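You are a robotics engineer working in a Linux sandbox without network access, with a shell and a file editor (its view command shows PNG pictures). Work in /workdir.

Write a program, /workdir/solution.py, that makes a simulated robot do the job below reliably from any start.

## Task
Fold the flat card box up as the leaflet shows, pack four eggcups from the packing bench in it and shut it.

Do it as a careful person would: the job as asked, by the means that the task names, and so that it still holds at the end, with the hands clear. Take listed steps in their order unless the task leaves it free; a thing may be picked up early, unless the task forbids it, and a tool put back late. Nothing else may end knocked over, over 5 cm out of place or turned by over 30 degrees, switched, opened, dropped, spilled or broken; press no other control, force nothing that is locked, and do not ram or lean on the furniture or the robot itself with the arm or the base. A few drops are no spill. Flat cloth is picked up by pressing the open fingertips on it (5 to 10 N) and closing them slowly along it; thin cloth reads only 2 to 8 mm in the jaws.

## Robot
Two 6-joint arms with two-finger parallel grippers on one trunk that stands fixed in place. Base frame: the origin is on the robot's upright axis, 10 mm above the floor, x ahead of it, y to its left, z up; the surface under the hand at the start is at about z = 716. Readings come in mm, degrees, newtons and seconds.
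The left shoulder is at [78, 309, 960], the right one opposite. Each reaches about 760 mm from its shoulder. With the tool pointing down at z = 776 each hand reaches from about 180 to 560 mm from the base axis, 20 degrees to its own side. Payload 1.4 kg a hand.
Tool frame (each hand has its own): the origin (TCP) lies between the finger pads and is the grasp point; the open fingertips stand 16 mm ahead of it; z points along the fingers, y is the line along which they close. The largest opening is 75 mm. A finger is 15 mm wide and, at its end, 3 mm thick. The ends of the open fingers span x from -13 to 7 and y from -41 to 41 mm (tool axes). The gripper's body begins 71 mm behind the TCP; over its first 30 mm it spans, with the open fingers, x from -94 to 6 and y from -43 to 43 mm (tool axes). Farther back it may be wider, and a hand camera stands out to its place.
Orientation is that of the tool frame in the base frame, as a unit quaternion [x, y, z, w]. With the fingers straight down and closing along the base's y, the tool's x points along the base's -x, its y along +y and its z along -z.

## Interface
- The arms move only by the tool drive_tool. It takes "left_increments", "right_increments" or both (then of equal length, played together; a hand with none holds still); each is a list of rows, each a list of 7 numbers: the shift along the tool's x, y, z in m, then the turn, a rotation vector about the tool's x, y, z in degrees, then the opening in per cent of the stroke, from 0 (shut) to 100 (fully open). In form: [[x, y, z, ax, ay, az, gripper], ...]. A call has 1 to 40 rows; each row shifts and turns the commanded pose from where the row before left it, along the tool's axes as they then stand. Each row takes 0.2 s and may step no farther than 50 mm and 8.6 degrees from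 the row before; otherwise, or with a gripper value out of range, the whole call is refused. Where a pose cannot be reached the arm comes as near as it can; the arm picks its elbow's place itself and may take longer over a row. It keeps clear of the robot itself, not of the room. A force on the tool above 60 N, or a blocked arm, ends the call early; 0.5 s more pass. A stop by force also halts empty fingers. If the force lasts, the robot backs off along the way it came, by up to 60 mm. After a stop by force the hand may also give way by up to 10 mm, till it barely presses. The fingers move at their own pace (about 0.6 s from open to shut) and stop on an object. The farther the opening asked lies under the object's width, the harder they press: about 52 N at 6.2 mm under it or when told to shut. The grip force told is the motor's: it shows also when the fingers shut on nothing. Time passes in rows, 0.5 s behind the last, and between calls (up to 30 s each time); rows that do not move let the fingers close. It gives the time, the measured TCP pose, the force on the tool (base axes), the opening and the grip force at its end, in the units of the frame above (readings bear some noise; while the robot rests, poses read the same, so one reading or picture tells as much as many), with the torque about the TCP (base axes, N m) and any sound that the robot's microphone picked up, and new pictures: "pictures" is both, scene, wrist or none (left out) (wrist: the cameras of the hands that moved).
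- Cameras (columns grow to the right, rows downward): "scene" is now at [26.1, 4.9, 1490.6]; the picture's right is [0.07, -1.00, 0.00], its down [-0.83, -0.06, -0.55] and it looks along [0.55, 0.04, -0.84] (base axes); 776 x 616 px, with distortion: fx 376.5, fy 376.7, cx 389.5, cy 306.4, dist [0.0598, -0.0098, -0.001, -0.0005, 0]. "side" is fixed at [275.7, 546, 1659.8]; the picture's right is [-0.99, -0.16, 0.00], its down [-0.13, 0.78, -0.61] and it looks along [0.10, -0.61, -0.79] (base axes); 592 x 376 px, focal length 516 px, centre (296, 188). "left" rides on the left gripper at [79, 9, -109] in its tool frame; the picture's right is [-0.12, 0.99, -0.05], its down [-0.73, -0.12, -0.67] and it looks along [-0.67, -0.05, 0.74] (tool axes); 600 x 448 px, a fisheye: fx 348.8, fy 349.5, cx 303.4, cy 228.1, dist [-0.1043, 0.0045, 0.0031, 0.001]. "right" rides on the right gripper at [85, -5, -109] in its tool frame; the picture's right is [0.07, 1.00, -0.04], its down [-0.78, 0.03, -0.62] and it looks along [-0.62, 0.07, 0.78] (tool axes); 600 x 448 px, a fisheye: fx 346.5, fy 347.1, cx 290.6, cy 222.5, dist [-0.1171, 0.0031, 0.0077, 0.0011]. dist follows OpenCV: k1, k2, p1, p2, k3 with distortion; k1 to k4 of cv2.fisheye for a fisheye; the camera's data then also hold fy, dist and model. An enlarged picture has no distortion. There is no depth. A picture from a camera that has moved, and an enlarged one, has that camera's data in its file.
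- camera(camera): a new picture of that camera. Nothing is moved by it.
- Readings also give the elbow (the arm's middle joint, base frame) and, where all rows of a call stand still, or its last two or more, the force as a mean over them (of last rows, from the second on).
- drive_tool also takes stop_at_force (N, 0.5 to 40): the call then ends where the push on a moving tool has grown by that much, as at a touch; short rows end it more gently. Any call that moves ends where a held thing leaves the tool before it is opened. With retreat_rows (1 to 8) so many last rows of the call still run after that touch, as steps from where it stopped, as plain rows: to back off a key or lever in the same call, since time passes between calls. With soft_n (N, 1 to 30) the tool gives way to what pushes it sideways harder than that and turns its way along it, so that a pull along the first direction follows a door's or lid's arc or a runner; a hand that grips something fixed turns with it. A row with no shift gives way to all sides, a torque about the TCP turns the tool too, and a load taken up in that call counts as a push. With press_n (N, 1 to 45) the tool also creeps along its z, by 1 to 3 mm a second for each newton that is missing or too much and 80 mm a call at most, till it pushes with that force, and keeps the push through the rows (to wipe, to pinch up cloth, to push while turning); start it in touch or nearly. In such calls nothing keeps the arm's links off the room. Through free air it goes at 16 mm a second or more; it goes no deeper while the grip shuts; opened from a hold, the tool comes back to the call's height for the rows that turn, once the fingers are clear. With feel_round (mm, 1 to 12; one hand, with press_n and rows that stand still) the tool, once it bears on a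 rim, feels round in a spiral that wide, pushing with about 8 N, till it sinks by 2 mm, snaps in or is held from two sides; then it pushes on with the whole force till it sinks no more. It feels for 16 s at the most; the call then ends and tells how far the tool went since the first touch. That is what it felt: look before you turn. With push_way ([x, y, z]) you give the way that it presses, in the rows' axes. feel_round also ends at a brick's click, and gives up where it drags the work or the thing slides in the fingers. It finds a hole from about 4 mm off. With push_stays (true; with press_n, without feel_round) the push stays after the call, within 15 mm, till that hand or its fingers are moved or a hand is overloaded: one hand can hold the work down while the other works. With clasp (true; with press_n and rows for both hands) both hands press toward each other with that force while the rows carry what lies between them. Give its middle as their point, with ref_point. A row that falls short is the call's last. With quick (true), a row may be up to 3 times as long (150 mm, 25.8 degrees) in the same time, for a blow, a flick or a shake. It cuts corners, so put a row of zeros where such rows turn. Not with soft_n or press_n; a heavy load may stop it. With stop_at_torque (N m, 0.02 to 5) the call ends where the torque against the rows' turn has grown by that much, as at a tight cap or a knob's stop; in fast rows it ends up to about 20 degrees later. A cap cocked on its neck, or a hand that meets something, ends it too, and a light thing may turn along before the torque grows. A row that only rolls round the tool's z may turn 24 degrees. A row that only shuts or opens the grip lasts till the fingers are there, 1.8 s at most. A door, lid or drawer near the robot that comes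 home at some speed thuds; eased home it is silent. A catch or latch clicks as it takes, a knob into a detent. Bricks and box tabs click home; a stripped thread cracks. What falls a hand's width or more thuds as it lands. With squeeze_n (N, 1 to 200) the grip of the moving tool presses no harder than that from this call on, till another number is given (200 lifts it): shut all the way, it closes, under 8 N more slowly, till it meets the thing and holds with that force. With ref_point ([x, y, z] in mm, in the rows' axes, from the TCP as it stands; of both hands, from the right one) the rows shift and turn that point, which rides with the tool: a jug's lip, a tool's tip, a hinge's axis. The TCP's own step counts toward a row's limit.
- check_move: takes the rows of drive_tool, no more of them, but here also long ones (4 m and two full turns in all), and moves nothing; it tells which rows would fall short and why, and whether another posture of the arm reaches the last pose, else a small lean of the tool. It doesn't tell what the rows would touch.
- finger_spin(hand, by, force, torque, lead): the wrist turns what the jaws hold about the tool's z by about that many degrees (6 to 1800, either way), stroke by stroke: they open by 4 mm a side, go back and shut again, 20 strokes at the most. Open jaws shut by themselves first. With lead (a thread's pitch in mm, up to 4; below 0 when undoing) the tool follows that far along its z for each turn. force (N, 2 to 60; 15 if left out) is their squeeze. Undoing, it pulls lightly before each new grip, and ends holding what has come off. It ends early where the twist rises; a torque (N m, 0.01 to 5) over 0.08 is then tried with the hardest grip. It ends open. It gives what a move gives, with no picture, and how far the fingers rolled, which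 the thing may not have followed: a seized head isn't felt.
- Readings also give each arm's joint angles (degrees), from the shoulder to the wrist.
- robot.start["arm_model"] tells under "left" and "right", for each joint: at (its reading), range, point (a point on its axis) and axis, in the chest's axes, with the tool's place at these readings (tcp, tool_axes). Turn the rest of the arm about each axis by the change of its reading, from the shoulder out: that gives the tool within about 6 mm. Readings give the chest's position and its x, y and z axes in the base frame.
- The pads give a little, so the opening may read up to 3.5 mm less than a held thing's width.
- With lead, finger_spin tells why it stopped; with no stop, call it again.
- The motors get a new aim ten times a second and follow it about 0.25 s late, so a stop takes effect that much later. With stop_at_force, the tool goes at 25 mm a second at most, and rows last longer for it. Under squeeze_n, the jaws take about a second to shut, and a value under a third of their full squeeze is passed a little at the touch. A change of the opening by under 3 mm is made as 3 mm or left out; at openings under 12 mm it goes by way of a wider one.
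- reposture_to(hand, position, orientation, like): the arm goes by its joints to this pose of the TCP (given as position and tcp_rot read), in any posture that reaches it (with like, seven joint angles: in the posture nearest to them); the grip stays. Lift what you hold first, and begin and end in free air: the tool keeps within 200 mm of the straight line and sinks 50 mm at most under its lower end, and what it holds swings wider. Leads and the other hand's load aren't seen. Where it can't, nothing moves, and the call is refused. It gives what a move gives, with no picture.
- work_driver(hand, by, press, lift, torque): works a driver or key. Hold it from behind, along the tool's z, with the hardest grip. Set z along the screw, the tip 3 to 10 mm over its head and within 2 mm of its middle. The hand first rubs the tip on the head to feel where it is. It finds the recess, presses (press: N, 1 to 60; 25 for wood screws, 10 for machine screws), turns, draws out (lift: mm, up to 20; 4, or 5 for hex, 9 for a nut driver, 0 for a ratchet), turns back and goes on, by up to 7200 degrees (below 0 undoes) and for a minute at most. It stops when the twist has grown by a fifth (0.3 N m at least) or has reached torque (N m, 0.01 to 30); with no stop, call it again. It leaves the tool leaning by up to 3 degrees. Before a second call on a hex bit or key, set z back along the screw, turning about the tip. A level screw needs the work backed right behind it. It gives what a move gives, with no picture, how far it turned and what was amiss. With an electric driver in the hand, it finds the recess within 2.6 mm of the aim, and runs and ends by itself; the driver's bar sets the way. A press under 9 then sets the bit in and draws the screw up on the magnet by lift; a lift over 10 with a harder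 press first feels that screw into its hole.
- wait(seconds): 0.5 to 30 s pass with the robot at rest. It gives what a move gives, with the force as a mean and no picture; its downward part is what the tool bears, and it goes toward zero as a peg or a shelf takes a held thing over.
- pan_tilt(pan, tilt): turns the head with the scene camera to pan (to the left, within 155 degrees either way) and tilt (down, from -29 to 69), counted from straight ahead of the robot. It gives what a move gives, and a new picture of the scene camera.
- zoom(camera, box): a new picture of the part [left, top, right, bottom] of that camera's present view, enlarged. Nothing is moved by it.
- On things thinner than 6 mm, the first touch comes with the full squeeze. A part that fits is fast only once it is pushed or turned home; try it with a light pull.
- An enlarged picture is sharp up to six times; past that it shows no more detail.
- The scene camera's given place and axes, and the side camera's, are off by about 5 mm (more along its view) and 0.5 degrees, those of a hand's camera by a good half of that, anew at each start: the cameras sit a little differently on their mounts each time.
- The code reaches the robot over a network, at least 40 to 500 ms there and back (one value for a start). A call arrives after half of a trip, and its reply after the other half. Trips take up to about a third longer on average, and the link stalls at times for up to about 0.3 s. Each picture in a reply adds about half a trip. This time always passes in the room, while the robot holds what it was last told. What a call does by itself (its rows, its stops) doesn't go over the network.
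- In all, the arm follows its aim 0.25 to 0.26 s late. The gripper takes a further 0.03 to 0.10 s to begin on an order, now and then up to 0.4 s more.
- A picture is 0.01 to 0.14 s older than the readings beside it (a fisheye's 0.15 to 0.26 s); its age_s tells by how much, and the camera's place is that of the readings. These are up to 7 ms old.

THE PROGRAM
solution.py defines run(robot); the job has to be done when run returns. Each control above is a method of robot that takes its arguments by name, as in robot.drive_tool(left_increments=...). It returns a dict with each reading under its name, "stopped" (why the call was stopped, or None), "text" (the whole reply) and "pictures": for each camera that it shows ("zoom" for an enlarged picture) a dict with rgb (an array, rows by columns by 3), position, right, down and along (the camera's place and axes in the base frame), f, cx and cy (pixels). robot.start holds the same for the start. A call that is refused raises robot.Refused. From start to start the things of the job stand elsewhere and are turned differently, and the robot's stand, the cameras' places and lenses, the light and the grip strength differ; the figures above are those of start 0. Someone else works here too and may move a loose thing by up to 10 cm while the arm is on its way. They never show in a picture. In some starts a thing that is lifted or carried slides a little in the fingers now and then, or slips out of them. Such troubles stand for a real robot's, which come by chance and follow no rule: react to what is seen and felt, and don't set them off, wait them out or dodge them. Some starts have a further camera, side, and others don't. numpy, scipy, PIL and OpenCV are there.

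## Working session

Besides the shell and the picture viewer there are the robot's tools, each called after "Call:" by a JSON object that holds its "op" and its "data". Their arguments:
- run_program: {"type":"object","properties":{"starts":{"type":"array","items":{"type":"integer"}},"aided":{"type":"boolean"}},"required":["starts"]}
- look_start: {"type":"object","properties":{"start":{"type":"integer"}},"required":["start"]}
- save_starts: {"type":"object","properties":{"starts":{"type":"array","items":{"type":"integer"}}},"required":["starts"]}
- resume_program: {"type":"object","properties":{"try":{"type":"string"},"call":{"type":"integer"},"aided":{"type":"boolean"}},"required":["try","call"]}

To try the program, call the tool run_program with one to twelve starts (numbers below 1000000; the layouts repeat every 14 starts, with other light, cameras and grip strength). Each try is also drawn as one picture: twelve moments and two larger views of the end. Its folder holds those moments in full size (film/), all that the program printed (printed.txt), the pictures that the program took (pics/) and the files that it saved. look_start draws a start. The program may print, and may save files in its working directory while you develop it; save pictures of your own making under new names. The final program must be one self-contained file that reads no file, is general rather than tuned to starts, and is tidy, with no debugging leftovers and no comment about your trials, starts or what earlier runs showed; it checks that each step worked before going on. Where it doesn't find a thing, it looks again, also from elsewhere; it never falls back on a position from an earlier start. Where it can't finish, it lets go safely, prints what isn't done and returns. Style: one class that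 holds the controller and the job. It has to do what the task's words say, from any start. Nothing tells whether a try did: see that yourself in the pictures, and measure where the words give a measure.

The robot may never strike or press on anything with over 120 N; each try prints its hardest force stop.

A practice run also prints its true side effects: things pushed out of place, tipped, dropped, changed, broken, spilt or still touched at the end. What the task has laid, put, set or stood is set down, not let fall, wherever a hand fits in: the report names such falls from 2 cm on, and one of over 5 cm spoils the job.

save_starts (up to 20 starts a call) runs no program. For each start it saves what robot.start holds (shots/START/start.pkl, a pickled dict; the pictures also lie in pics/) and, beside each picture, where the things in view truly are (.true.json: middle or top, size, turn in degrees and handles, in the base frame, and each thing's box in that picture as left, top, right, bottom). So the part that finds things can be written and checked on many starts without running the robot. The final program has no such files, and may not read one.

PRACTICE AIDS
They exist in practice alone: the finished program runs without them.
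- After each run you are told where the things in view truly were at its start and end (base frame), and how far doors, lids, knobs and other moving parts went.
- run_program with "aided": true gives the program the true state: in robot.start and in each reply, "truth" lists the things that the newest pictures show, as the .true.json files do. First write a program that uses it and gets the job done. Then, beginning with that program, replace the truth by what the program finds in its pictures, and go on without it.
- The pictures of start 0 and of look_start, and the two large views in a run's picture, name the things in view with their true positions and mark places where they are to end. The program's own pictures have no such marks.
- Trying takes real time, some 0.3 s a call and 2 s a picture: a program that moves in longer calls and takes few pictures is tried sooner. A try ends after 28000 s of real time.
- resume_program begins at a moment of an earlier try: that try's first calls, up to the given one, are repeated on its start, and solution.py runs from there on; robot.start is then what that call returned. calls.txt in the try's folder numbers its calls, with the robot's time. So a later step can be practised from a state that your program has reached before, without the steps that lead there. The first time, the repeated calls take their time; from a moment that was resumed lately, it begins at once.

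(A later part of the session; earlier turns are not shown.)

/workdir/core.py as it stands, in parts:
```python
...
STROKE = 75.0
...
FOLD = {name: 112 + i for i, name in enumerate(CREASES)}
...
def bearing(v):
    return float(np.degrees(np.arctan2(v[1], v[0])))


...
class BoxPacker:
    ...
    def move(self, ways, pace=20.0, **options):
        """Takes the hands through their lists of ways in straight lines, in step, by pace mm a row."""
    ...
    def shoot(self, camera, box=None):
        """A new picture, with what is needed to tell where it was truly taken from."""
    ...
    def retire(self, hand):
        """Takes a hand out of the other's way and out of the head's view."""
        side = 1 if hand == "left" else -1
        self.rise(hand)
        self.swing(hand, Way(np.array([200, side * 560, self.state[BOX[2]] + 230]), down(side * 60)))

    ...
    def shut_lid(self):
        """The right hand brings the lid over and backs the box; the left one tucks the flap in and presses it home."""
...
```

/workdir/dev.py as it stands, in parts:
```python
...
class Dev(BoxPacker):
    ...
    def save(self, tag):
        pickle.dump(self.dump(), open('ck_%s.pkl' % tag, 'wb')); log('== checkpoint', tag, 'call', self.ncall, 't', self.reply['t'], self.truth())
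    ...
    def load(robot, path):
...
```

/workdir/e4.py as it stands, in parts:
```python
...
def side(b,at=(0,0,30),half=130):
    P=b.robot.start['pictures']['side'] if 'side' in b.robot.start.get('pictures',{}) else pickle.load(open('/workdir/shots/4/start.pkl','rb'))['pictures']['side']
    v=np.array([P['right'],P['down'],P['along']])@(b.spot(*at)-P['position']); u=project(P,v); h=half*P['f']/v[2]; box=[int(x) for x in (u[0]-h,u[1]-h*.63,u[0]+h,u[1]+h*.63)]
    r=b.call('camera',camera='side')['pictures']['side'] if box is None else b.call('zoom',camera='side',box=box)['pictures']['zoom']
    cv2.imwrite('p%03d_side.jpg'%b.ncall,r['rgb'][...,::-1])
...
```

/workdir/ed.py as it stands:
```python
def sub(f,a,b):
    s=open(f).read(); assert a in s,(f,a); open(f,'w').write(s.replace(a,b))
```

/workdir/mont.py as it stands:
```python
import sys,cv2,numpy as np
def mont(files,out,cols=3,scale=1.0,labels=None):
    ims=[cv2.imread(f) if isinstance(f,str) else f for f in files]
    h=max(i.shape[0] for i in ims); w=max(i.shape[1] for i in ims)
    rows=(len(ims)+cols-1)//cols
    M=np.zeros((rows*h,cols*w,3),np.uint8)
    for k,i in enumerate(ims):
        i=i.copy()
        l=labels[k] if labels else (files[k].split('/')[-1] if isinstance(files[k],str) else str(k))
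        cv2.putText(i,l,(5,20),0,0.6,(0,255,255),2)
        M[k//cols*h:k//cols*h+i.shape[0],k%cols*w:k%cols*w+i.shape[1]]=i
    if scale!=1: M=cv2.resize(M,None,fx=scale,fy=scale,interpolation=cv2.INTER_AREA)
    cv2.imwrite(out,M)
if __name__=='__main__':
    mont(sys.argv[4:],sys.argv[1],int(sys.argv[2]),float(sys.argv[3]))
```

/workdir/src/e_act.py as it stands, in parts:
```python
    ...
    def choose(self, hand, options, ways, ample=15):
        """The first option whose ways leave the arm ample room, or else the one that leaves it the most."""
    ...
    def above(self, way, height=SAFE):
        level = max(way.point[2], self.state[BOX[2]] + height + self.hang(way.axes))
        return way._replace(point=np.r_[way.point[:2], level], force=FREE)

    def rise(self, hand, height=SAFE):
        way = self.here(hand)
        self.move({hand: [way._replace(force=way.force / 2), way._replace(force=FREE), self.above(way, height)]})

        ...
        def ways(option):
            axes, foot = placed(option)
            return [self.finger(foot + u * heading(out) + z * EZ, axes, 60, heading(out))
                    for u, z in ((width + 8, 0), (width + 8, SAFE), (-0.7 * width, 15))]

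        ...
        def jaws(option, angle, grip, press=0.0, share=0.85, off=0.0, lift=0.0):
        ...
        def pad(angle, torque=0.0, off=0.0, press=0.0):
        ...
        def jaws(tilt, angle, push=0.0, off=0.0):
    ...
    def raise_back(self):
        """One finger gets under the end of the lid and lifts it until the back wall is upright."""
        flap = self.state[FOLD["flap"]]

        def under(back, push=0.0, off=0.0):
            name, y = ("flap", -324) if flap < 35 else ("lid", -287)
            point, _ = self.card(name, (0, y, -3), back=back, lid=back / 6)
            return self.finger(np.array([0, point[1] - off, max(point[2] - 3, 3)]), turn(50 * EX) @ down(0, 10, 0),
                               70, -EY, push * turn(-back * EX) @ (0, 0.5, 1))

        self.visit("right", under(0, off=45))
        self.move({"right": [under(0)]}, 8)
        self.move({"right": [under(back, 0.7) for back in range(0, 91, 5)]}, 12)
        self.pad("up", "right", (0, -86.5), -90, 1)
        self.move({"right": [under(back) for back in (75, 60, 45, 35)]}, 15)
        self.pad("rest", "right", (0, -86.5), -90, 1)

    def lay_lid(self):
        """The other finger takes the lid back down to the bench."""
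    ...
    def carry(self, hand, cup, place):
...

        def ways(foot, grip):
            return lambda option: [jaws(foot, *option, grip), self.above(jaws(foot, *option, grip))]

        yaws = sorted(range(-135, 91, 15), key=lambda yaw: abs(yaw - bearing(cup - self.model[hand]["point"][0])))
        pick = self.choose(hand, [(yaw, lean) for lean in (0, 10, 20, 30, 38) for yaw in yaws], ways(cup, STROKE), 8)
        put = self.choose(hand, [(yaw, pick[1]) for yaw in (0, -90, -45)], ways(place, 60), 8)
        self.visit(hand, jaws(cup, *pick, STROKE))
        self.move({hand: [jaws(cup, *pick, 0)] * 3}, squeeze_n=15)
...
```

```bash
cd /workdir && cat dev.py e4.py e5.py build.sh lg.sh show.sh
```

```text
import pickle, os, time, traceback
np.set_printoptions(precision=1, suppress=True, linewidth=200)
LOG = open('log.txt', 'a')
def log(*a): print(*a, file=LOG, flush=True)
NAMES = {'left side': 'far side', 'right side': 'near side', 'front wall': 'front', 'wall top': 'rim', 'inner wall': 'inner', 'back wall': 'back', 'lid': 'lid', 'lid flap': 'flap',
         'left front ear': 'far front ear', 'right front ear': 'near front ear', 'left back ear': 'far back ear', 'right back ear': 'near back ear', 'left lid wing': 'far wing', 'right lid wing': 'near wing'}
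def short(n): return ''.join(w[0] for w in n.split()).upper() if ' ' in n else n
class Dev(BoxPacker):
    ncall = 0; npic = 0
    def call(self, control, **k):
        self.ncall += 1
        r = BoxPacker.call(self, control, **k)
        self.note(r)
        for line in r['text'].split('\n'):
            if not line.startswith(('t:', 'left_', 'right_', 'chest', 'head', 'left joints', 'right joints')) and control not in ('camera', 'zoom'): log('   >>', self.ncall, line[:300])
        return r
    def note(self, r):
        if not hasattr(self, 'T'): self.T = {}
        self.fresh = set()
        for t in r.get('truth', []):
            if t['name'].startswith('flat'):
                n = NAMES.get(t['name'][14:], t['name'][14:]); self.T[n] = t; self.fresh.add(n)
    def truth(self, *names):
        if '' not in self.T: return ''
        b = self.T['']
        return 'T[%d %d %d %d t%d] ' % (*b['centre'], b['yaw'] % 360 - 180, b['tilt']) + ' '.join('%s=%.1f%s' % (short(n), self.T[n]['now'], '' if n in self.fresh else '?') for n in (names or CREASES) if n in self.T and (names or abs(self.T[n]['now']) > 1))
    def choose(self, hand, options, ways, *a):
        o = BoxPacker.choose(self, hand, options, ways, *a)
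        log('   choose', hand, o if not isinstance(o, np.ndarray) else 'yaw %.0f lean %.0f toward %.0f' % (bearing(np.cross(o[:, 1], EZ) - o[:, 0]), np.degrees(np.arccos(-o[2, 2])), bearing(o[:, 2])), 'room %.0f' % self.margin(hand, ways(o), self.obstacles()), ' '.join('%s%.0f' % p for p in zip(('joint', 'elbow', 'bench', 'box', 'trunk', 'arm'), self.rooms) if p[1] < 12))
        return o
    def fit(self, p):
        r = BoxPacker.fit(self, p)
        log('   fit', self.ncall, p['camera'], r, self.state[BOX], 'jit', self.last[3] * [1, 1, 1, 10, 10, 10] if r[0] else '')
        return r
    def gauge_mount(self, hand):
        BoxPacker.gauge_mount(self, hand); log('   mount', hand, self.state[MOUNT[hand]])
    def hold(self, hand, *a):
        BoxPacker.hold(self, hand, *a); log('   hold', self.force[hand][2].round(), self.strain(hand))
    def tell(self, tag, hand, *names):
        log(self.ncall, tag, hand[0], self.local(self.tip(hand)[0]), 'F', turn(-self.state[BOX[3]] * EZ) @ self.felt(hand), self.truth(*names))
    watch = (); tags = ()
    def pad(self, tag, hand, crease, out, side=1):
        if self.watch and tag.split()[0] in self.tags: self.shoot(hand)
        q = self.joints(hand); L = self.levers(hand, q); Wr = np.linalg.solve(L / STIFFNESS[:, None], self.strain(hand) - self.slack_slopes(hand, q) @ self.slack[hand][0])
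        p, A = self.tip(hand); o = heading(out + self.state[BOX[3]])
        p = self.local(p + A[:, 1] * np.sign(A[:, 1] @ o) * side * self.reply[hand + '_opening'] / 2 - A[:, 0] * np.clip(60 * A[2, 0], -7, 6)) - np.r_[crease, 0]; F = self.felt(hand)
        log(self.ncall, tag, 'u %.1f v %.0f z %.1f Fu %.1f Fv %.1f Fz %.1f' % (p @ heading(out), p @ heading(out + 90), p[2], F @ o, F @ np.cross(EZ, o), F[2]), 'g %.1f %.0f' % (self.reply[hand + '_opening'], self.reply[hand + '_grasp_force']), self.truth(*self.watch) if self.fresh else '')
    def shoot(self, camera, box=None):
        p = BoxPacker.shoot(self, camera, box)
        cv2.imwrite('p%03d_%s.jpg' % (self.ncall, camera), p['rgb'][..., ::-1], [1, 92])
        pickle.dump((dict(p, rgb=cv2.imencode('.png', p['rgb'])[1]), self.dump()), open('p%03d.pkl' % self.ncall, 'wb'))
        return p
    def dump(self): return {k: ({a: b for a, b in v.items() if a != 'pictures'} if k == 'reply' else v) for k, v in self.__dict__.items() if k not in ('robot', 'last')}
    def save(self, tag):
        pickle.dump(self.dump(), open('ck_%s.pkl' % tag, 'wb')); log('== checkpoint', tag, 'call', self.ncall, 't', self.reply['t'], self.truth())
    @staticmethod
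    def load(robot, path):
        b = Dev.__new__(Dev); b.__dict__.update(pickle.load(open(path, 'rb'))); b.robot = robot
        if 'lag' in b.__dict__:
            import glob
            b.slack = {h: SLACK for h in HANDS}; seen = set(); b.lead = {h: b.lead[h] / b.lag[h] for h in HANDS}; del b.lag
            for f in sorted(glob.glob(os.path.dirname(path) + '/p*.pkl')):
                c = Dev.__new__(Dev); c.__dict__.update(pickle.load(open(f, 'rb'))[1]); c.slack = b.slack
                for h in HANDS:
                    k = (h, *c.goal[h].round()); c.lead[h] = np.sign(c.lead[h])
                    if c.ncall < 128 and k not in seen: seen.add(k); c.gauge_slack(h)
            for h in HANDS: log(10 * b.slack[h][0])
        return b
    def play(self, tracks, **o):
        n = len(next(iter(tracks.values()))); g = 999; tg = 999
        for k in list(range(0, n, 3)) + [n - 1]:
            B = [self.balls(h, *(tracks[h][k][:2] if h in tracks else (self.goal[h], self.grip[h]))) for h in HANDS]
            g = min(g, self.gap(*B)); tg = min(tg, *map(self.trunk_gap, B))
        if g < 15 or tg < 12: log('   !! gap %.0f trunk %.0f' % (g, tg))
        BoxPacker.play(self, tracks, **o)
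def run(robot):
    try: main(robot)
    except Exception: log(traceback.format_exc(limit=-4))
def W(b,x,y,z,yaw,lean=0,toward=0,g=None,F=(0,0,0),at=(0,0,0)):
    th=b.state[BOX[3]]
    return Way(b.spot(x,y,z),down(yaw+th,lean,toward+th),g,np.r_[turn(th*EZ)@np.array(F,float),turn(th*EZ)@np.cross(at,F)])
def snap(b,cam='scene',at=(0,0,30),half=230):
    if not hasattr(b,'sc'): b.sc={k:v for k,v in b.shoot('scene').items() if k!='rgb'}
    u=b.pixels(b.sc,b.spot(*at)); h=half*b.sc['f']/np.linalg.norm(b.spot(*at)-b.sc['position'])
    return b.shoot('scene',[u[0]-h,u[1]-h*.79,u[0]+h,u[1]+h*.79])
def side(b,at=(0,0,30),half=130):
    P=b.robot.start['pictures']['side'] if 'side' in b.robot.start.get('pictures',{}) else pickle.load(open('/workdir/shots/4/start.pkl','rb'))['pictures']['side']
    v=np.array([P['right'],P['down'],P['along']])@(b.spot(*at)-P['position']); u=project(P,v); h=half*P['f']/v[2]; box=[int(x) for x in (u[0]-h,u[1]-h*.63,u[0]+h,u[1]+h*.63)]
    r=b.call('camera',camera='side')['pictures']['side'] if box is None else b.call('zoom',camera='side',box=box)['pictures']['zoom']
    cv2.imwrite('p%03d_side.jpg'%b.ncall,r['rgb'][...,::-1])
def truebox(b):
    T=b.T; M={'near side':(-81.5,0),'far side':(81.5,0),'front':(0,86.5),'back':(0,-86.5)}
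    ks=[k for k in M if k in b.fresh]
    A=np.array([M[k] for k in ks]+[(0,0)]);B=np.array([T[k]['pivot'][:2] for k in ks]+[T['']['centre'][:2]])
    a=A-A.mean(0);c=B-B.mean(0); th=np.degrees(np.arctan2(np.sum(a[:,0]*c[:,1]-a[:,1]*c[:,0]),np.sum(a*c))) if len(ks)>1 else T['']['yaw']%360-180
    return np.r_[B.mean(0)-turn(th*EZ)[:2,:2]@A.mean(0),th]
def sync(b): b.state[BOX[[0,1,3]]]=truebox(b)+(3,2,0)
def look(b):
    for n in CREASES:
        if n in b.T: b.state[FOLD[n]]=b.T[n]['now']
    b.forget(BOX[[0,1,3]],(6,6,2)); BoxPacker.fit(b,b.overview())
def folds(b):
    for n in CREASES:
        if n in b.T: b.state[FOLD[n]]=b.T[n]['now']
def main(robot):
    b=Dev.load(robot,'/workdir/runs/049_start4/ck_f.pkl')
    b.watch=('back','lid','flap','far wing','near wing')
    b.rise('left'); sync(b); b.hold('left',0,-175)
    b.bend('right',(77,-215),0,41.6,20,165,6,0.5); folds(b)
    b.bend('right',(-77,-215),180,41.6,20,165,6,0.5); folds(b)
    b.bend('right',(0,-299),-90,40,20,105,0,0); folds(b)
    b.rise('left'); b.hold('left',0,5); sync(b); b.raise_back(); b.rise('left'); folds(b); sync(b)
    z=b.state[BOX[2]]
    for c,p in (((553,268),(36,-38)),((470,304),(-36,-38)),((393,322),(36,34)),((305,321),(-36,34))):
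        b.carry('left',np.r_[np.add(c,(3,2)),z],b.spot(*p,3))
    b.shoot('left'); side(b,(0,-50,30),200); folds(b)
    b.save('g')
#!/bin/bash
cd /workdir; cat src/[a-y]_*.py dev.py $1 > solution.py; cat src/[a-y]_*.py > core.py; python3 -c "import ast;ast.parse(open('solution.py').read())"
#!/bin/bash
cd /workdir; d=$(ls -d runs/${1:-}* | tail -1); cat $d/log.txt | tr -s ' ' | sed 's/\[ /[/g; s/ \]/]/g'; date +%T
#!/bin/bash
# show.sh [cols] [scale] [glob]: log of the last run + montage of its pictures
cd /workdir; d=$(ls -d runs/* | tail -1); cat $d/log.txt; python3 mont.py tmp/a.png ${1:-3} ${2:-0.7} $(ls $d/p${3:-*}.jpg)
```

```bash
cd /workdir && cat ed.py dry.py && python3 - <<'E'
from ed import sub
f='src/e_act.py'
sub(f,'''        def ways(foot, grip):
            return lambda option: [jaws(foot, *option, grip), self.above(jaws(foot, *option, grip))]

        yaws = sorted(range(-135, 91, 15), key=lambda yaw: abs(yaw - bearing(cup - self.model[hand]["point"][0])))
        pick = self.choose(hand, [(yaw, lean) for lean in (0, 10, 20, 30, 38) for yaw in yaws], ways(cup, STROKE), 8)
        put = self.choose(hand, [(yaw, pick[1]) for yaw in (0, -90, -45)], ways(place, 60), 8)
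''','''        def ways(foot, option, grip):
            return [jaws(foot, *option, grip), self.above(jaws(foot, *option, grip))]

        def best(foot, yaws, lean, grip):
            return self.choose(hand, [(yaw, lean) for yaw in yaws], lambda option: ways(foot, option, grip), 6)

        yaws = sorted(range(-135, 91, 15), key=lambda yaw: abs(yaw - bearing(cup - self.model[hand]["point"][0])))
        pick, put = self.choose(hand, ((best(cup, yaws, lean, STROKE), best(place, (0, -45, -90), lean, 60))
                                       for lean in (10, 20, 30, 0, 38)),
                                lambda pair: ways(cup, pair[0], STROKE) + ways(place, pair[1], 60), 5)
''')
sub(f,'''        self.pad("rest", "right", (0, -86.5), -90, 1)
''','''        self.pad("rest", "right", (0, -86.5), -90, 1)
        return under(35, off=80)
''')
sub('e5.py',"b.raise_back(); b.rise('left');","b.move({'right':[b.raise_back()]}); b.rise('left'); b.shoot('right');")
sub('e5.py',"(36,-38)","(36,-37)"); sub('e5.py',"(-36,-38)","(-36,-37)"); sub('e5.py',"(36,34)","(36,31)"); sub('e5.py',"(-36,34)","(-36,31)")
E
cat e5.py; ./build.sh "e4.py e5.py" && python3 dry.py 2>&1 | tail -30
```

```text
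def sub(f,a,b):
    s=open(f).read(); assert a in s,(f,a); open(f,'w').write(s.replace(a,b))
"""dry run of solution.py with an ideal arm and no vision"""
import os,sys,pickle,numpy as np
os.makedirs('/workdir/tmp/dry',exist_ok=True); os.chdir('/workdir/tmp/dry'); open('log.txt','w').close(); sys.path.insert(0,'/workdir')
import solution as S
from scipy.spatial.transform import Rotation
start=pickle.load(open('/workdir/shots/4/start.pkl','rb'))
class Any(dict):
    def __missing__(s,k): return {'now':20.}
def call(b,control,**k):
    b.ncall+=1; r=dict(start,stopped=None); b.fresh=set()
    if hasattr(b,'goal'):
      for h in S.HANDS:
        t,A=b.chain(h,b.goal[h])[:2]; r[h+'_position']=t; r[h+'_tcp_rot']=Rotation.from_matrix(A).as_quat(); r[h+'_joint angles']=np.insert(b.goal[h],2,0); r[h+'_opening']=b.grip[h]
    r['pictures']=dict(start['pictures'],zoom=start['pictures']['scene']); b.reply=r; return r
S.Dev.call=call; S.Dev.shoot=S.BoxPacker.shoot; S.Dev.fit=S.BoxPacker.fit=lambda b,p,*a,**k:(100,100); S.Dev.tell=lambda *a:0; S.Dev.save=lambda *a:0; S.truebox=lambda b:b.state[S.BOX[[0,1,3]]]; S.sync=S.look=lambda *a,**k:0
class R: start=start
S.run(R); print(open('log.txt').read())
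def main(robot):
    b=Dev.load(robot,'/workdir/runs/049_start4/ck_f.pkl')
    b.watch=('back','lid','flap','far wing','near wing')
    b.rise('left'); sync(b); b.hold('left',0,-175)
    b.bend('right',(77,-215),0,41.6,20,165,6,0.5); folds(b)
    b.bend('right',(-77,-215),180,41.6,20,165,6,0.5); folds(b)
    b.bend('right',(0,-299),-90,40,20,105,0,0); folds(b)
    b.rise('left'); b.hold('left',0,5); sync(b); b.move({'right':[b.raise_back()]}); b.rise('left'); b.shoot('right'); folds(b); sync(b)
    z=b.state[BOX[2]]
    for c,p in (((553,268),(36,-37)),((470,304),(-36,-37)),((393,322),(36,31)),((305,321),(-36,31))):
        b.carry('left',np.r_[np.add(c,(3,2)),z],b.spot(*p,3))
    b.shoot('left'); side(b,(0,-50,30),200); folds(b)
    b.save('g')
337 torque 160 u -1.6 v -40 z 31.7 Fu -5.6 Fv -0.0 Fz -1.4 g 50.0 0 
338 torque 176 u -1.2 v -40 z 31.9 Fu -6.2 Fv -0.0 Fz -1.5 g 50.0 0 
341 bent u -23.3 v -39 z 12.9 Fu -2.9 Fv -0.0 Fz -12.9 g 50.0 0 
342 off u 11.5 v -40 z 28.3 Fu 0.0 Fv 0.0 Fz -0.0 g 50.0 0 
   choose right (-1, 20, -40) room 9 arm9
346 torque 145 u -2.1 v 40 z 30.4 Fu -5.1 Fv -0.0 Fz -1.5 g 50.0 0 
347 torque 159 u -1.7 v 40 z 30.4 Fu -5.6 Fv -0.0 Fz -1.6 g 50.0 0 
348 torque 175 u -1.3 v 40 z 30.4 Fu -6.2 Fv -0.0 Fz -1.7 g 50.0 0 
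351 bent u -26.2 v 40 z 11.3 Fu -2.9 Fv 0.0 Fz -13.1 g 50.0 0 
352 off u 11.6 v 40 z 28.3 Fu -0.0 Fv -0.0 Fz -0.0 g 50.0 0 
   choose right (1, 10, 20) room 8 arm8
356 torque 145 u -3.6 v 20 z 29.2 Fu -5.5 Fv -0.0 Fz -1.4 g 50.0 0 
357 bent u -3.6 v 20 z 29.2 Fu -5.5 Fv -0.0 Fz -1.4 g 50.0 0 
358 off u 28.1 v 20 z 18.1 Fu -0.0 Fv -0.0 Fz -0.0 g 50.0 0 
   hold -24.0 [-0.2  8.2  4.3  9.7 12.7 -3.6]
367 up u -53.0 v -0 z 228.2 Fu -0.7 Fv -0.0 Fz -0.3 g 70.0 0 
368 rest u 179.4 v -0 z 153.5 Fu -0.0 Fv 0.0 Fz -0.0 g 70.0 0 
   choose left (0, 10) room 16 
   choose left (0, 10) room 8 elbow9 box9
   choose left ((0, 10), (0, 10)) room 8 elbow9 box9
   choose left (0, 10) room 39 
   choose left (0, 10) room 15 
   choose left ((0, 10), (0, 10)) room 15 
   choose left (0, 10) room 45 
   choose left (0, 10) room 9 box9
   choose left ((0, 10), (0, 10)) room 9 box9
   choose left (0, 10) room 9 trunk9
   choose left (0, 10) room 10 box10
   choose left ((0, 10), (0, 10)) room 9 box10 trunk9
```

Call:
{"op": "resume_program", "data": {"try": "049_start4", "call": 329, "aided": true}}

```text
start 4: the program ran to its end; ended at 950 s after 75 calls; force stops 0; side effects: none; picture: runs/056_start4/film.png
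truly, at the start (base frame, mm): flat card box middle [351.0, -161.0, 718.0], turned 171.0 degrees; eggcup middle [532.0, 34.0, 735.0], turned -174.0 degrees; flat card box inside top [351.0, -163.0, 720.0], turned 171.0 degrees; eggcup middle [316.0, 134.0, 735.0], turned 69.0 degrees; eggcup middle [448.0, 103.0, 735.0], turned 138.0 degrees; eggcup middle [262.0, 31.0, 735.0], turned -32.0 degrees; flat card box right side middle [245.0, -144.0, 718.0], turned to -0.0 degrees (shut 90.0, open 0.0); flat card box inner wall middle [377.0, 7.0, 718.0], turned to -0.0 degrees (shut 90.0, open 0.0); flat card box wall top middle [373.0, -22.0, 718.0], turned to -0.0 degrees (shut 90.0, open 0.0); flat card box right back ear middle [228.0, -255.0, 718.0], turned to 0.0 degrees (shut 90.0, open 0.0); flat card box back wall middle [334.0, -272.0, 718.0], turned to -0.0 degrees (shut 90.0, open 0.0); flat card box right front ear middle [263.0, -33.0, 718.0], turned to -0.0 degrees (shut 90.0, open 0.0); flat card box front wall middle [369.0, -50.0, 718.0], turned to -0.0 degrees (shut 90.0, open 0.0); flat card box left side middle [457.0, -178.0, 718.0], turned to -0.0 degrees (shut 90.0, open 0.0); flat card box left back ear middle [440.0, -288.0, 718.0], turned to 0.0 degrees (shut 90.0, open 0.0); flat card box left front ear middle [474.0, -66.0, 718.0], turned to -0.0 degrees (shut 90.0, open 0.0)
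truly, at the end (base frame, mm): flat card box middle [391.0, -9.0, 718.0], turned 178.0 degrees; eggcup middle [354.0, -44.0, 738.0], turned 70.0 degrees; flat card box inside top [391.0, -11.0, 720.0], turned 178.0 degrees; eggcup middle [430.0, 20.0, 738.0], turned 103.0 degrees; eggcup middle [424.0, -50.0, 738.0], turned 168.0 degrees; eggcup middle [359.0, 25.0, 738.0], turned 25.0 degrees; flat card box lid flap middle [381.0, -276.0, 854.0], turned to 58.7 degrees (shut 90.0, open 0.0); flat card box wall top middle [394.0, 74.0, 769.0], turned to 94.4 degrees (shut 90.0, open 0.0); flat card box right side middle [309.0, -6.0, 744.0], turned to 89.8 degrees (shut 90.0, open 0.0); flat card box inner wall middle [394.0, 70.0, 743.0], turned to 84.8 degrees (shut 90.0, open 0.0); flat card box front wall middle [394.0, 78.0, 744.0], turned to 89.5 degrees (shut 90.0, open 0.0); flat card box left front ear middle [446.0, 72.0, 744.0], turned to 89.6 degrees (shut 90.0, open 0.0); flat card box right back ear middle [335.0, -92.0, 744.0], turned to 86.0 degrees (shut 90.0, open 0.0); flat card box left side middle [473.0, -12.0, 744.0], turned to 89.8 degrees (shut 90.0, open 0.0); flat card box lid middle [383.0, -208.0, 789.0], turned to -0.3 degrees (shut 90.0, open 0.0); flat card box left back ear middle [441.0, -96.0, 744.0], turned to 85.9 degrees (shut 90.0, open 0.0)
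truly, parts that move: flat card box right side turns from 90 (shut) to 0 (open) degrees: -0 at the start, -0 to 89.8 on the way, 89.8 at the end; flat card box inner wall turns from 90 (shut) to 0 (open) degrees: -0 at the start, -0 to 84.8 on the way, 84.8 at the end; flat card box wall top turns from 90 (shut) to 0 (open) degrees: -0 at the start, -0 to 94.9 on the way, 94.4 at the end; flat card box right back ear turns from 90 (shut) to 0 (open) degrees: 0 at the start, 0 to 86 on the way, 86 at the end; flat card box back wall turns from 90 (shut) to 0 (open) degrees: -0 at the start, -0 to 90.5 on the way, 32.6 at the end; flat card box right front ear turns from 90 (shut) to 0 (open) degrees: -0 at the start, -0 to 89.6 on the way, 89.6 at the end; flat card box front wall turns from 90 (shut) to 0 (open) degrees: -0 at the start, -0 to 89.5 on the way, 89.5 at the end; flat card box left side turns from 90 (shut) to 0 (open) degrees: -0 at the start, -0 to 89.8 on the way, 89.8 at the end
```

```bash
cd /workdir && ./show.sh 3 0.7 | tail -22 | cut -c1-220
```

```text
   choose left (-90, 0) room -80 elbow11
   choose left (0, 38) room 45 
   choose left (-45, 38) room -1 box-1
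   choose left ((0, 38), (-45, 38)) room -0 box-0
   choose left (0, 10) room 39 
   choose left (0, 10) room -21 box-21
   choose left (0, 20) room 46 
   choose left (-90, 20) room -12 box-12
   choose left (0, 30) room 49 
   choose left (-90, 30) room -7 box-7
   choose left (0, 0) room 27 
   choose left (-45, 0) room -13 box-13
   choose left (0, 38) room 47 
   choose left (-90, 38) room -7 box-7
   choose left ((0, 30), (-90, 30)) room -7 box-7
   choose left (0, 10) room 45 
   choose left (0, 10) room 9 box9
   choose left ((0, 10), (0, 10)) room 9 box9
   choose left (0, 10) room 9 trunk9
   choose left (0, 10) room 10 box10
   choose left ((0, 10), (0, 10)) room 9 box10 trunk9
== checkpoint g call 404 t 949.0 T[391 -9 718 -2 t0] front=89.5 rim=94.4 inner=84.8 back=32.6? flap=58.7 FS=89.8 FFE=89.6 FBE=85.9 FW=95.7? NS=89.8 NFE=89.6? NBE=86.0 NW=95.3?
```

View /workdir/tmp/a.png

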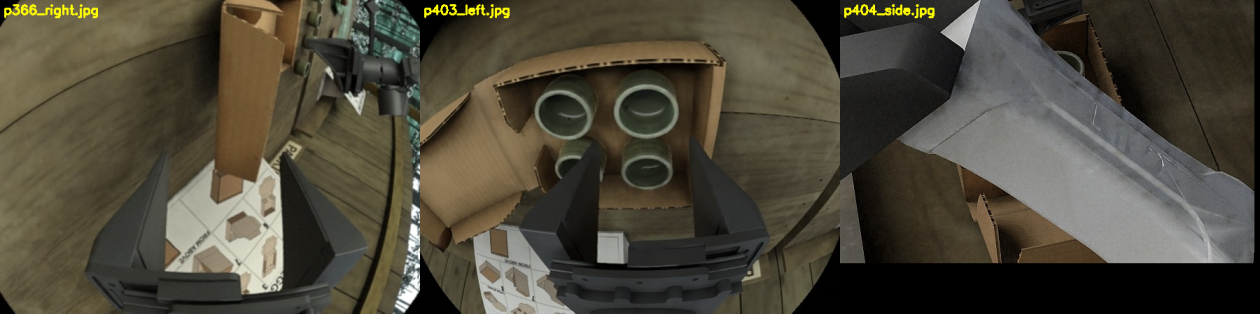

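```bash
cd /workdir && ./lg.sh | sed -n 14,34p | cut -c1-200; python3 - <<'E'
import pickle,numpy as np,sys
sys.path.insert(0,'/workdir')
import core as S
d=pickle.load(open('runs/056_start4/ck_g.pkl','rb'))
print(d['state'][S.BOX], {n:d['state'][S.FOLD[n]] for n in S.CREASES})
E
```

```text
353 off u 27.5 v 17 z 15.9 Fu 0.2 Fv 0.2 Fz 0.7 g 51.0 0 T[391 -9 725 -2 t5] back=4.6 lid=0.0 flap=58.8 FW=95.8 NW=95.3
 hold -24.0 [-0.3 7.9 3.7 7.2 11.9 -3.4]
362 up u -33.0 v -1 z 192.9 Fu -1.6 Fv 0.1 Fz -1.1 g 69.9 0 T[391 -9 718 -2 t0] back=90.5 lid=12.3 flap=58.7 FW=95.8? NW=95.3?
363 rest u 159.1 v -0 z 121.7 Fu -0.8 Fv 0.7 Fz -0.5 g 69.9 0 T[391 -9 718 -2 t0] back=90.5? lid=0.4 flap=58.7 FW=95.7 NW=95.3?
 choose left (0, 10) room 16 
 choose left (0, 10) room -20 box-20
 choose left (0, 20) room 30 
 choose left (-90, 20) room -8 box-8
 choose left (0, 30) room 39 
 choose left (-90, 30) room -7 box-7
 choose left (-75, 0) room 9 elbow11
 choose left (-90, 0) room -80 elbow11
 choose left (0, 38) room 45 
 choose left (-45, 38) room -1 box-1
 choose left ((0, 38), (-45, 38)) room -0 box-0
 choose left (0, 10) room 39 
 choose left (0, 10) room -21 box-21
 choose left (0, 20) room 46 
 choose left (-90, 20) room -12 box-12
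 choose left (0, 30) room 49 
 choose left (-90, 30) room -7 box-7
[394.41734396  -7.10896362 720.97985923  -2.20668085] {'front': np.float64(89.5), 'rim': np.float64(94.4), 'inner': np.float64(84.8), 'back': np.float64(32.6), 'lid': np.float64(-0.3), 'flap': np.float64(58.7), 'far side': np.float64(89.8), 'far front ear': np.float64(89.6), 'far back ear': np.float64(85.9), 'far wing': np.float64(95.7), 'near side': np.float64(89.8), 'near front ear': np.float64(89.6), 'near back ear': np.float64(86.0), 'near wing': np.float64(95.3)}
```

```bash
cd /workdir && cp e5.py e5_pack.py && cat > e5.py <<'E'
def main(robot):
    b=Dev.load(robot,'/workdir/runs/056_start4/ck_g.pkl')
    b.watch=('back','lid','flap','far wing','near wing'); b.tags=('R','L','home','off')
    b.shut_lid()
    b.retire('left'); side(b,(0,0,30),160)
    b.save('h')
E
./build.sh "e4.py e5.py" && python3 dry.py 2>&1 | tail -30
```

```text
409 R u 66.6 v 0 z 47.6 Fu -1.0 Fv 0.0 Fz 0.1 g 75.0 0 
410 L u 4.3 v 3 z 41.9 Fu -1.0 Fv -0.0 Fz 0.0 g 0.0 0 
412 R u 20.2 v -0 z 48.8 Fu -1.9 Fv 0.0 Fz -1.3 g 75.0 0 
413 L u 4.4 v 3 z 41.8 Fu -1.7 Fv -0.0 Fz 0.1 g 0.0 0 
415 R u 3.1 v -0 z 27.5 Fu 0.0 Fv 0.0 Fz -2.4 g 75.0 0 
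416 L u 4.1 v 3 z 42.1 Fu 0.0 Fv -0.0 Fz 0.0 g 0.0 0 
419 R u 5.0 v -0 z 26.5 Fu -6.1 Fv 0.0 Fz -1.4 g 75.0 0 
420 L u -13.0 v 3 z 73.6 Fu -6.1 Fv -0.0 Fz -0.0 g 0.0 0 
423 R u 2.9 v -0 z 18.4 Fu -6.0 Fv 0.0 Fz -1.4 g 75.0 0 
424 L u -11.3 v 3 z 50.9 Fu -6.0 Fv -0.0 Fz 0.9 g 0.0 0 
426 R u 1.2 v -0 z 19.3 Fu 0.0 Fv 0.0 Fz -1.7 g 75.0 0 
427 L u 2.7 v 3 z 54.6 Fu -0.0 Fv -0.0 Fz -0.0 g 0.0 0 
429 home u -34.1 v 3 z 57.1 Fu 0.0 Fv -0.0 Fz -13.1 g 0.0 0 
431 off u -31.8 v 4 z 106.2 Fu -0.0 Fv -0.0 Fz -0.0 g 0.0 0 
433 off u -114.0 v 0 z 120.3 Fu -0.0 Fv -0.0 Fz 0.0 g 75.0 0 
```

Call:
{"op": "resume_program", "data": {"try": "056_start4", "call": 404, "aided": true}}

```text
start 4: the program ran to its end; ended at 998 s after 32 calls; force stops 0; side effects: none; picture: runs/057_start4/film.png
truly, at the start (base frame, mm): flat card box middle [351.0, -161.0, 718.0], turned 171.0 degrees; eggcup middle [532.0, 34.0, 735.0], turned -174.0 degrees; flat card box inside top [351.0, -163.0, 720.0], turned 171.0 degrees; eggcup middle [316.0, 134.0, 735.0], turned 69.0 degrees; eggcup middle [448.0, 103.0, 735.0], turned 138.0 degrees; eggcup middle [262.0, 31.0, 735.0], turned -32.0 degrees; flat card box right side middle [245.0, -144.0, 718.0], turned to -0.0 degrees (shut 90.0, open 0.0); flat card box inner wall middle [377.0, 7.0, 718.0], turned to -0.0 degrees (shut 90.0, open 0.0); flat card box wall top middle [373.0, -22.0, 718.0], turned to -0.0 degrees (shut 90.0, open 0.0); flat card box right back ear middle [228.0, -255.0, 718.0], turned to 0.0 degrees (shut 90.0, open 0.0); flat card box back wall middle [334.0, -272.0, 718.0], turned to -0.0 degrees (shut 90.0, open 0.0); flat card box right front ear middle [263.0, -33.0, 718.0], turned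 to -0.0 degrees (shut 90.0, open 0.0); flat card box front wall middle [369.0, -50.0, 718.0], turned to -0.0 degrees (shut 90.0, open 0.0); flat card box left side middle [457.0, -178.0, 718.0], turned to -0.0 degrees (shut 90.0, open 0.0); flat card box left back ear middle [440.0, -288.0, 718.0], turned to 0.0 degrees (shut 90.0, open 0.0); flat card box left front ear middle [474.0, -66.0, 718.0], turned to -0.0 degrees (shut 90.0, open 0.0)
truly, at the end (base frame, mm): flat card box middle [392.0, -9.0, 718.0], turned 180.0 degrees; flat card box inside top [392.0, -10.0, 720.0], turned 180.0 degrees; eggcup middle [427.0, -51.0, 738.0], turned 170.0 degrees; flat card box back wall middle [392.0, -96.0, 744.0], turned to 87.7 degrees (shut 90.0, open 0.0); flat card box lid middle [392.0, -16.0, 766.0], turned to 94.6 degrees (shut 90.0, open 0.0); flat card box left back ear middle [445.0, -92.0, 744.0], turned to 89.5 degrees (shut 90.0, open 0.0); flat card box right back ear middle [339.0, -92.0, 744.0], turned to 89.5 degrees (shut 90.0, open 0.0); flat card box left lid wing middle [467.0, -13.0, 746.0], turned to 95.4 degrees (shut 90.0, open 0.0); flat card box right lid wing middle [317.0, -13.0, 746.0], turned to 95.0 degrees (shut 90.0, open 0.0); flat card box left side middle [474.0, -9.0, 744.0], turned to 89.8 degrees (shut 90.0, open 0.0); flat card box right side middle [311.0, -8.0, 744.0], turned to 89.8 degrees (shut 90.0, open 0.0); flat card box wall top middle [392.0, 75.0, 769.0], turned to 93.9 degrees (shut 90.0, open 0.0); flat card box lid flap middle [392.0, 67.0, 741.0], turned to 85.0 degrees (shut 90.0, open 0.0); flat card box inner wall middle [392.0, 71.0, 743.0], turned to 85.4 degrees (shut 90.0, open 0.0); flat card box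 front wall middle [392.0, 78.0, 744.0], turned to 89.5 degrees (shut 90.0, open 0.0); flat card box right front ear middle [340.0, 75.0, 744.0], turned to 89.6 degrees (shut 90.0, open 0.0)
truly, parts that move: flat card box right side turns from 90 (shut) to 0 (open) degrees: -0 at the start, -0 to 89.8 on the way, 89.8 at the end; flat card box inner wall turns from 90 (shut) to 0 (open) degrees: -0 at the start, -0 to 85.4 on the way, 85.4 at the end; flat card box wall top turns from 90 (shut) to 0 (open) degrees: -0 at the start, -0 to 94.9 on the way, 93.9 at the end; flat card box right back ear turns from 90 (shut) to 0 (open) degrees: 0 at the start, 0 to 90.1 on the way, 89.5 at the end; flat card box back wall turns from 90 (shut) to 0 (open) degrees: -0 at the start, -0 to 90.5 on the way, 87.7 at the end; flat card box right front ear turns from 90 (shut) to 0 (open) degrees: -0 at the start, -0 to 89.7 on the way, 89.6 at the end; flat card box front wall turns from 90 (shut) to 0 (open) degrees: -0 at the start, -0 to 90.1 on the way, 89.5 at the end; flat card box left side turns from 90 (shut) to 0 (open) degrees: -0 at the start, -0 to 89.8 on the way, 89.8 at the end
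```

```bash
cd /workdir && ./show.sh 4 0.6 | cut -c1-220
```

```text
409 R u 67.5 v -2 z 47.3 Fu -2.6 Fv 0.3 Fz -1.4 g 75.0 0 T[391 -5 718 -1 t0] back=73.3 lid=3.0 flap=59.0? FW=95.7 NW=95.3
410 L u 3.3 v 5 z 39.2 Fu 0.2 Fv 0.3 Fz 1.1 g 0.0 35 T[391 -5 718 -1 t0] back=73.3 lid=3.0 flap=59.0? FW=95.7 NW=95.3
412 R u 23.5 v -1 z 46.6 Fu -3.4 Fv -0.1 Fz -2.4 g 74.9 0 T[391 -5 718 -1 t0] back=90.5 lid=25.9 flap=59.0? FW=95.7 NW=95.3?
413 L u 2.7 v 4 z 38.9 Fu -0.0 Fv 0.3 Fz 1.5 g 0.0 35 T[391 -5 718 -1 t0] back=90.5 lid=25.9 flap=59.0? FW=95.7 NW=95.3?
415 R u 5.1 v -1 z 26.8 Fu -0.8 Fv 0.2 Fz -3.3 g 75.0 0 T[391 -5 718 -1 t0] back=90.5 lid=71.0 flap=58.8 FW=95.7? NW=95.3?
416 L u 3.0 v 3 z 38.6 Fu 1.6 Fv 0.6 Fz 1.4 g 0.0 35 T[391 -5 718 -1 t0] back=90.5 lid=71.0 flap=58.8 FW=95.7? NW=95.3?
419 R u 0.0 v -2 z 26.7 Fu -4.0 Fv 0.2 Fz 0.4 g 75.0 0 T[390 -9 718 -1 t0] back=86.1 lid=78.8 flap=103.4 FW=95.7? NW=95.3?
420 L u -19.6 v 5 z 75.8 Fu -3.5 Fv 0.1 Fz 0.4 g 0.0 35 T[390 -9 718 -1 t0] back=86.1 lid=78.8 flap=103.4 FW=95.7? NW=95.3?
423 R u -1.7 v 0 z 24.6 Fu -5.5 Fv 0.4 Fz -1.5 g 75.0 0 T[392 -7 718 0 t0] back=86.3 lid=80.2 flap=110.3 FW=95.7? NW=95.3?
424 L u -21.1 v 5 z 57.9 Fu -2.7 Fv 0.0 Fz 1.0 g 0.0 35 T[392 -7 718 0 t0] back=86.3 lid=80.2 flap=110.3 FW=95.7? NW=95.3?
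426 R u 0.1 v 2 z 21.9 Fu -0.5 Fv 0.1 Fz -2.6 g 75.0 0 T[391 -6 718 0 t0] back=86.6 lid=82.7 flap=92.0 FW=95.7? NW=95.3?
427 L u -3.5 v 4 z 56.1 Fu 2.4 Fv 0.0 Fz 0.2 g 0.0 35 T[391 -6 718 0 t0] back=86.6 lid=82.7 flap=92.0 FW=95.7? NW=95.3?
429 home u -29.2 v 5 z 51.0 Fu -0.3 Fv -0.6 Fz -11.0 g 0.0 36 T[392 -7 718 0 t0] back=87.6 lid=94.7 flap=84.9 FW=95.7? NW=95.3?
431 off u -31.0 v 1 z 102.4 Fu -0.1 Fv 0.5 Fz -0.2 g 0.0 36 T[392 -9 718 0 t0] back=87.7 lid=94.6 flap=85.0 FW=95.4 NW=95.3?
433 off u -115.3 v -1 z 117.9 Fu 0.2 Fv -0.0 Fz 0.4 g 75.0 0 T[392 -9 718 0 t0] back=87.7 lid=94.6 flap=85.0 FW=95.4? NW=95.3?
== checkpoint h call 436 t 998.0 T[392 -9 718 0 t0] front=89.5? rim=93.9 inner=85.4? back=87.7 lid=94.6 flap=85.0 FS=89.8 FFE=89.6? FBE=89.5 FW=95.4 NS=89.8 NFE=89.6? NBE=89.5 NW=95.0
```

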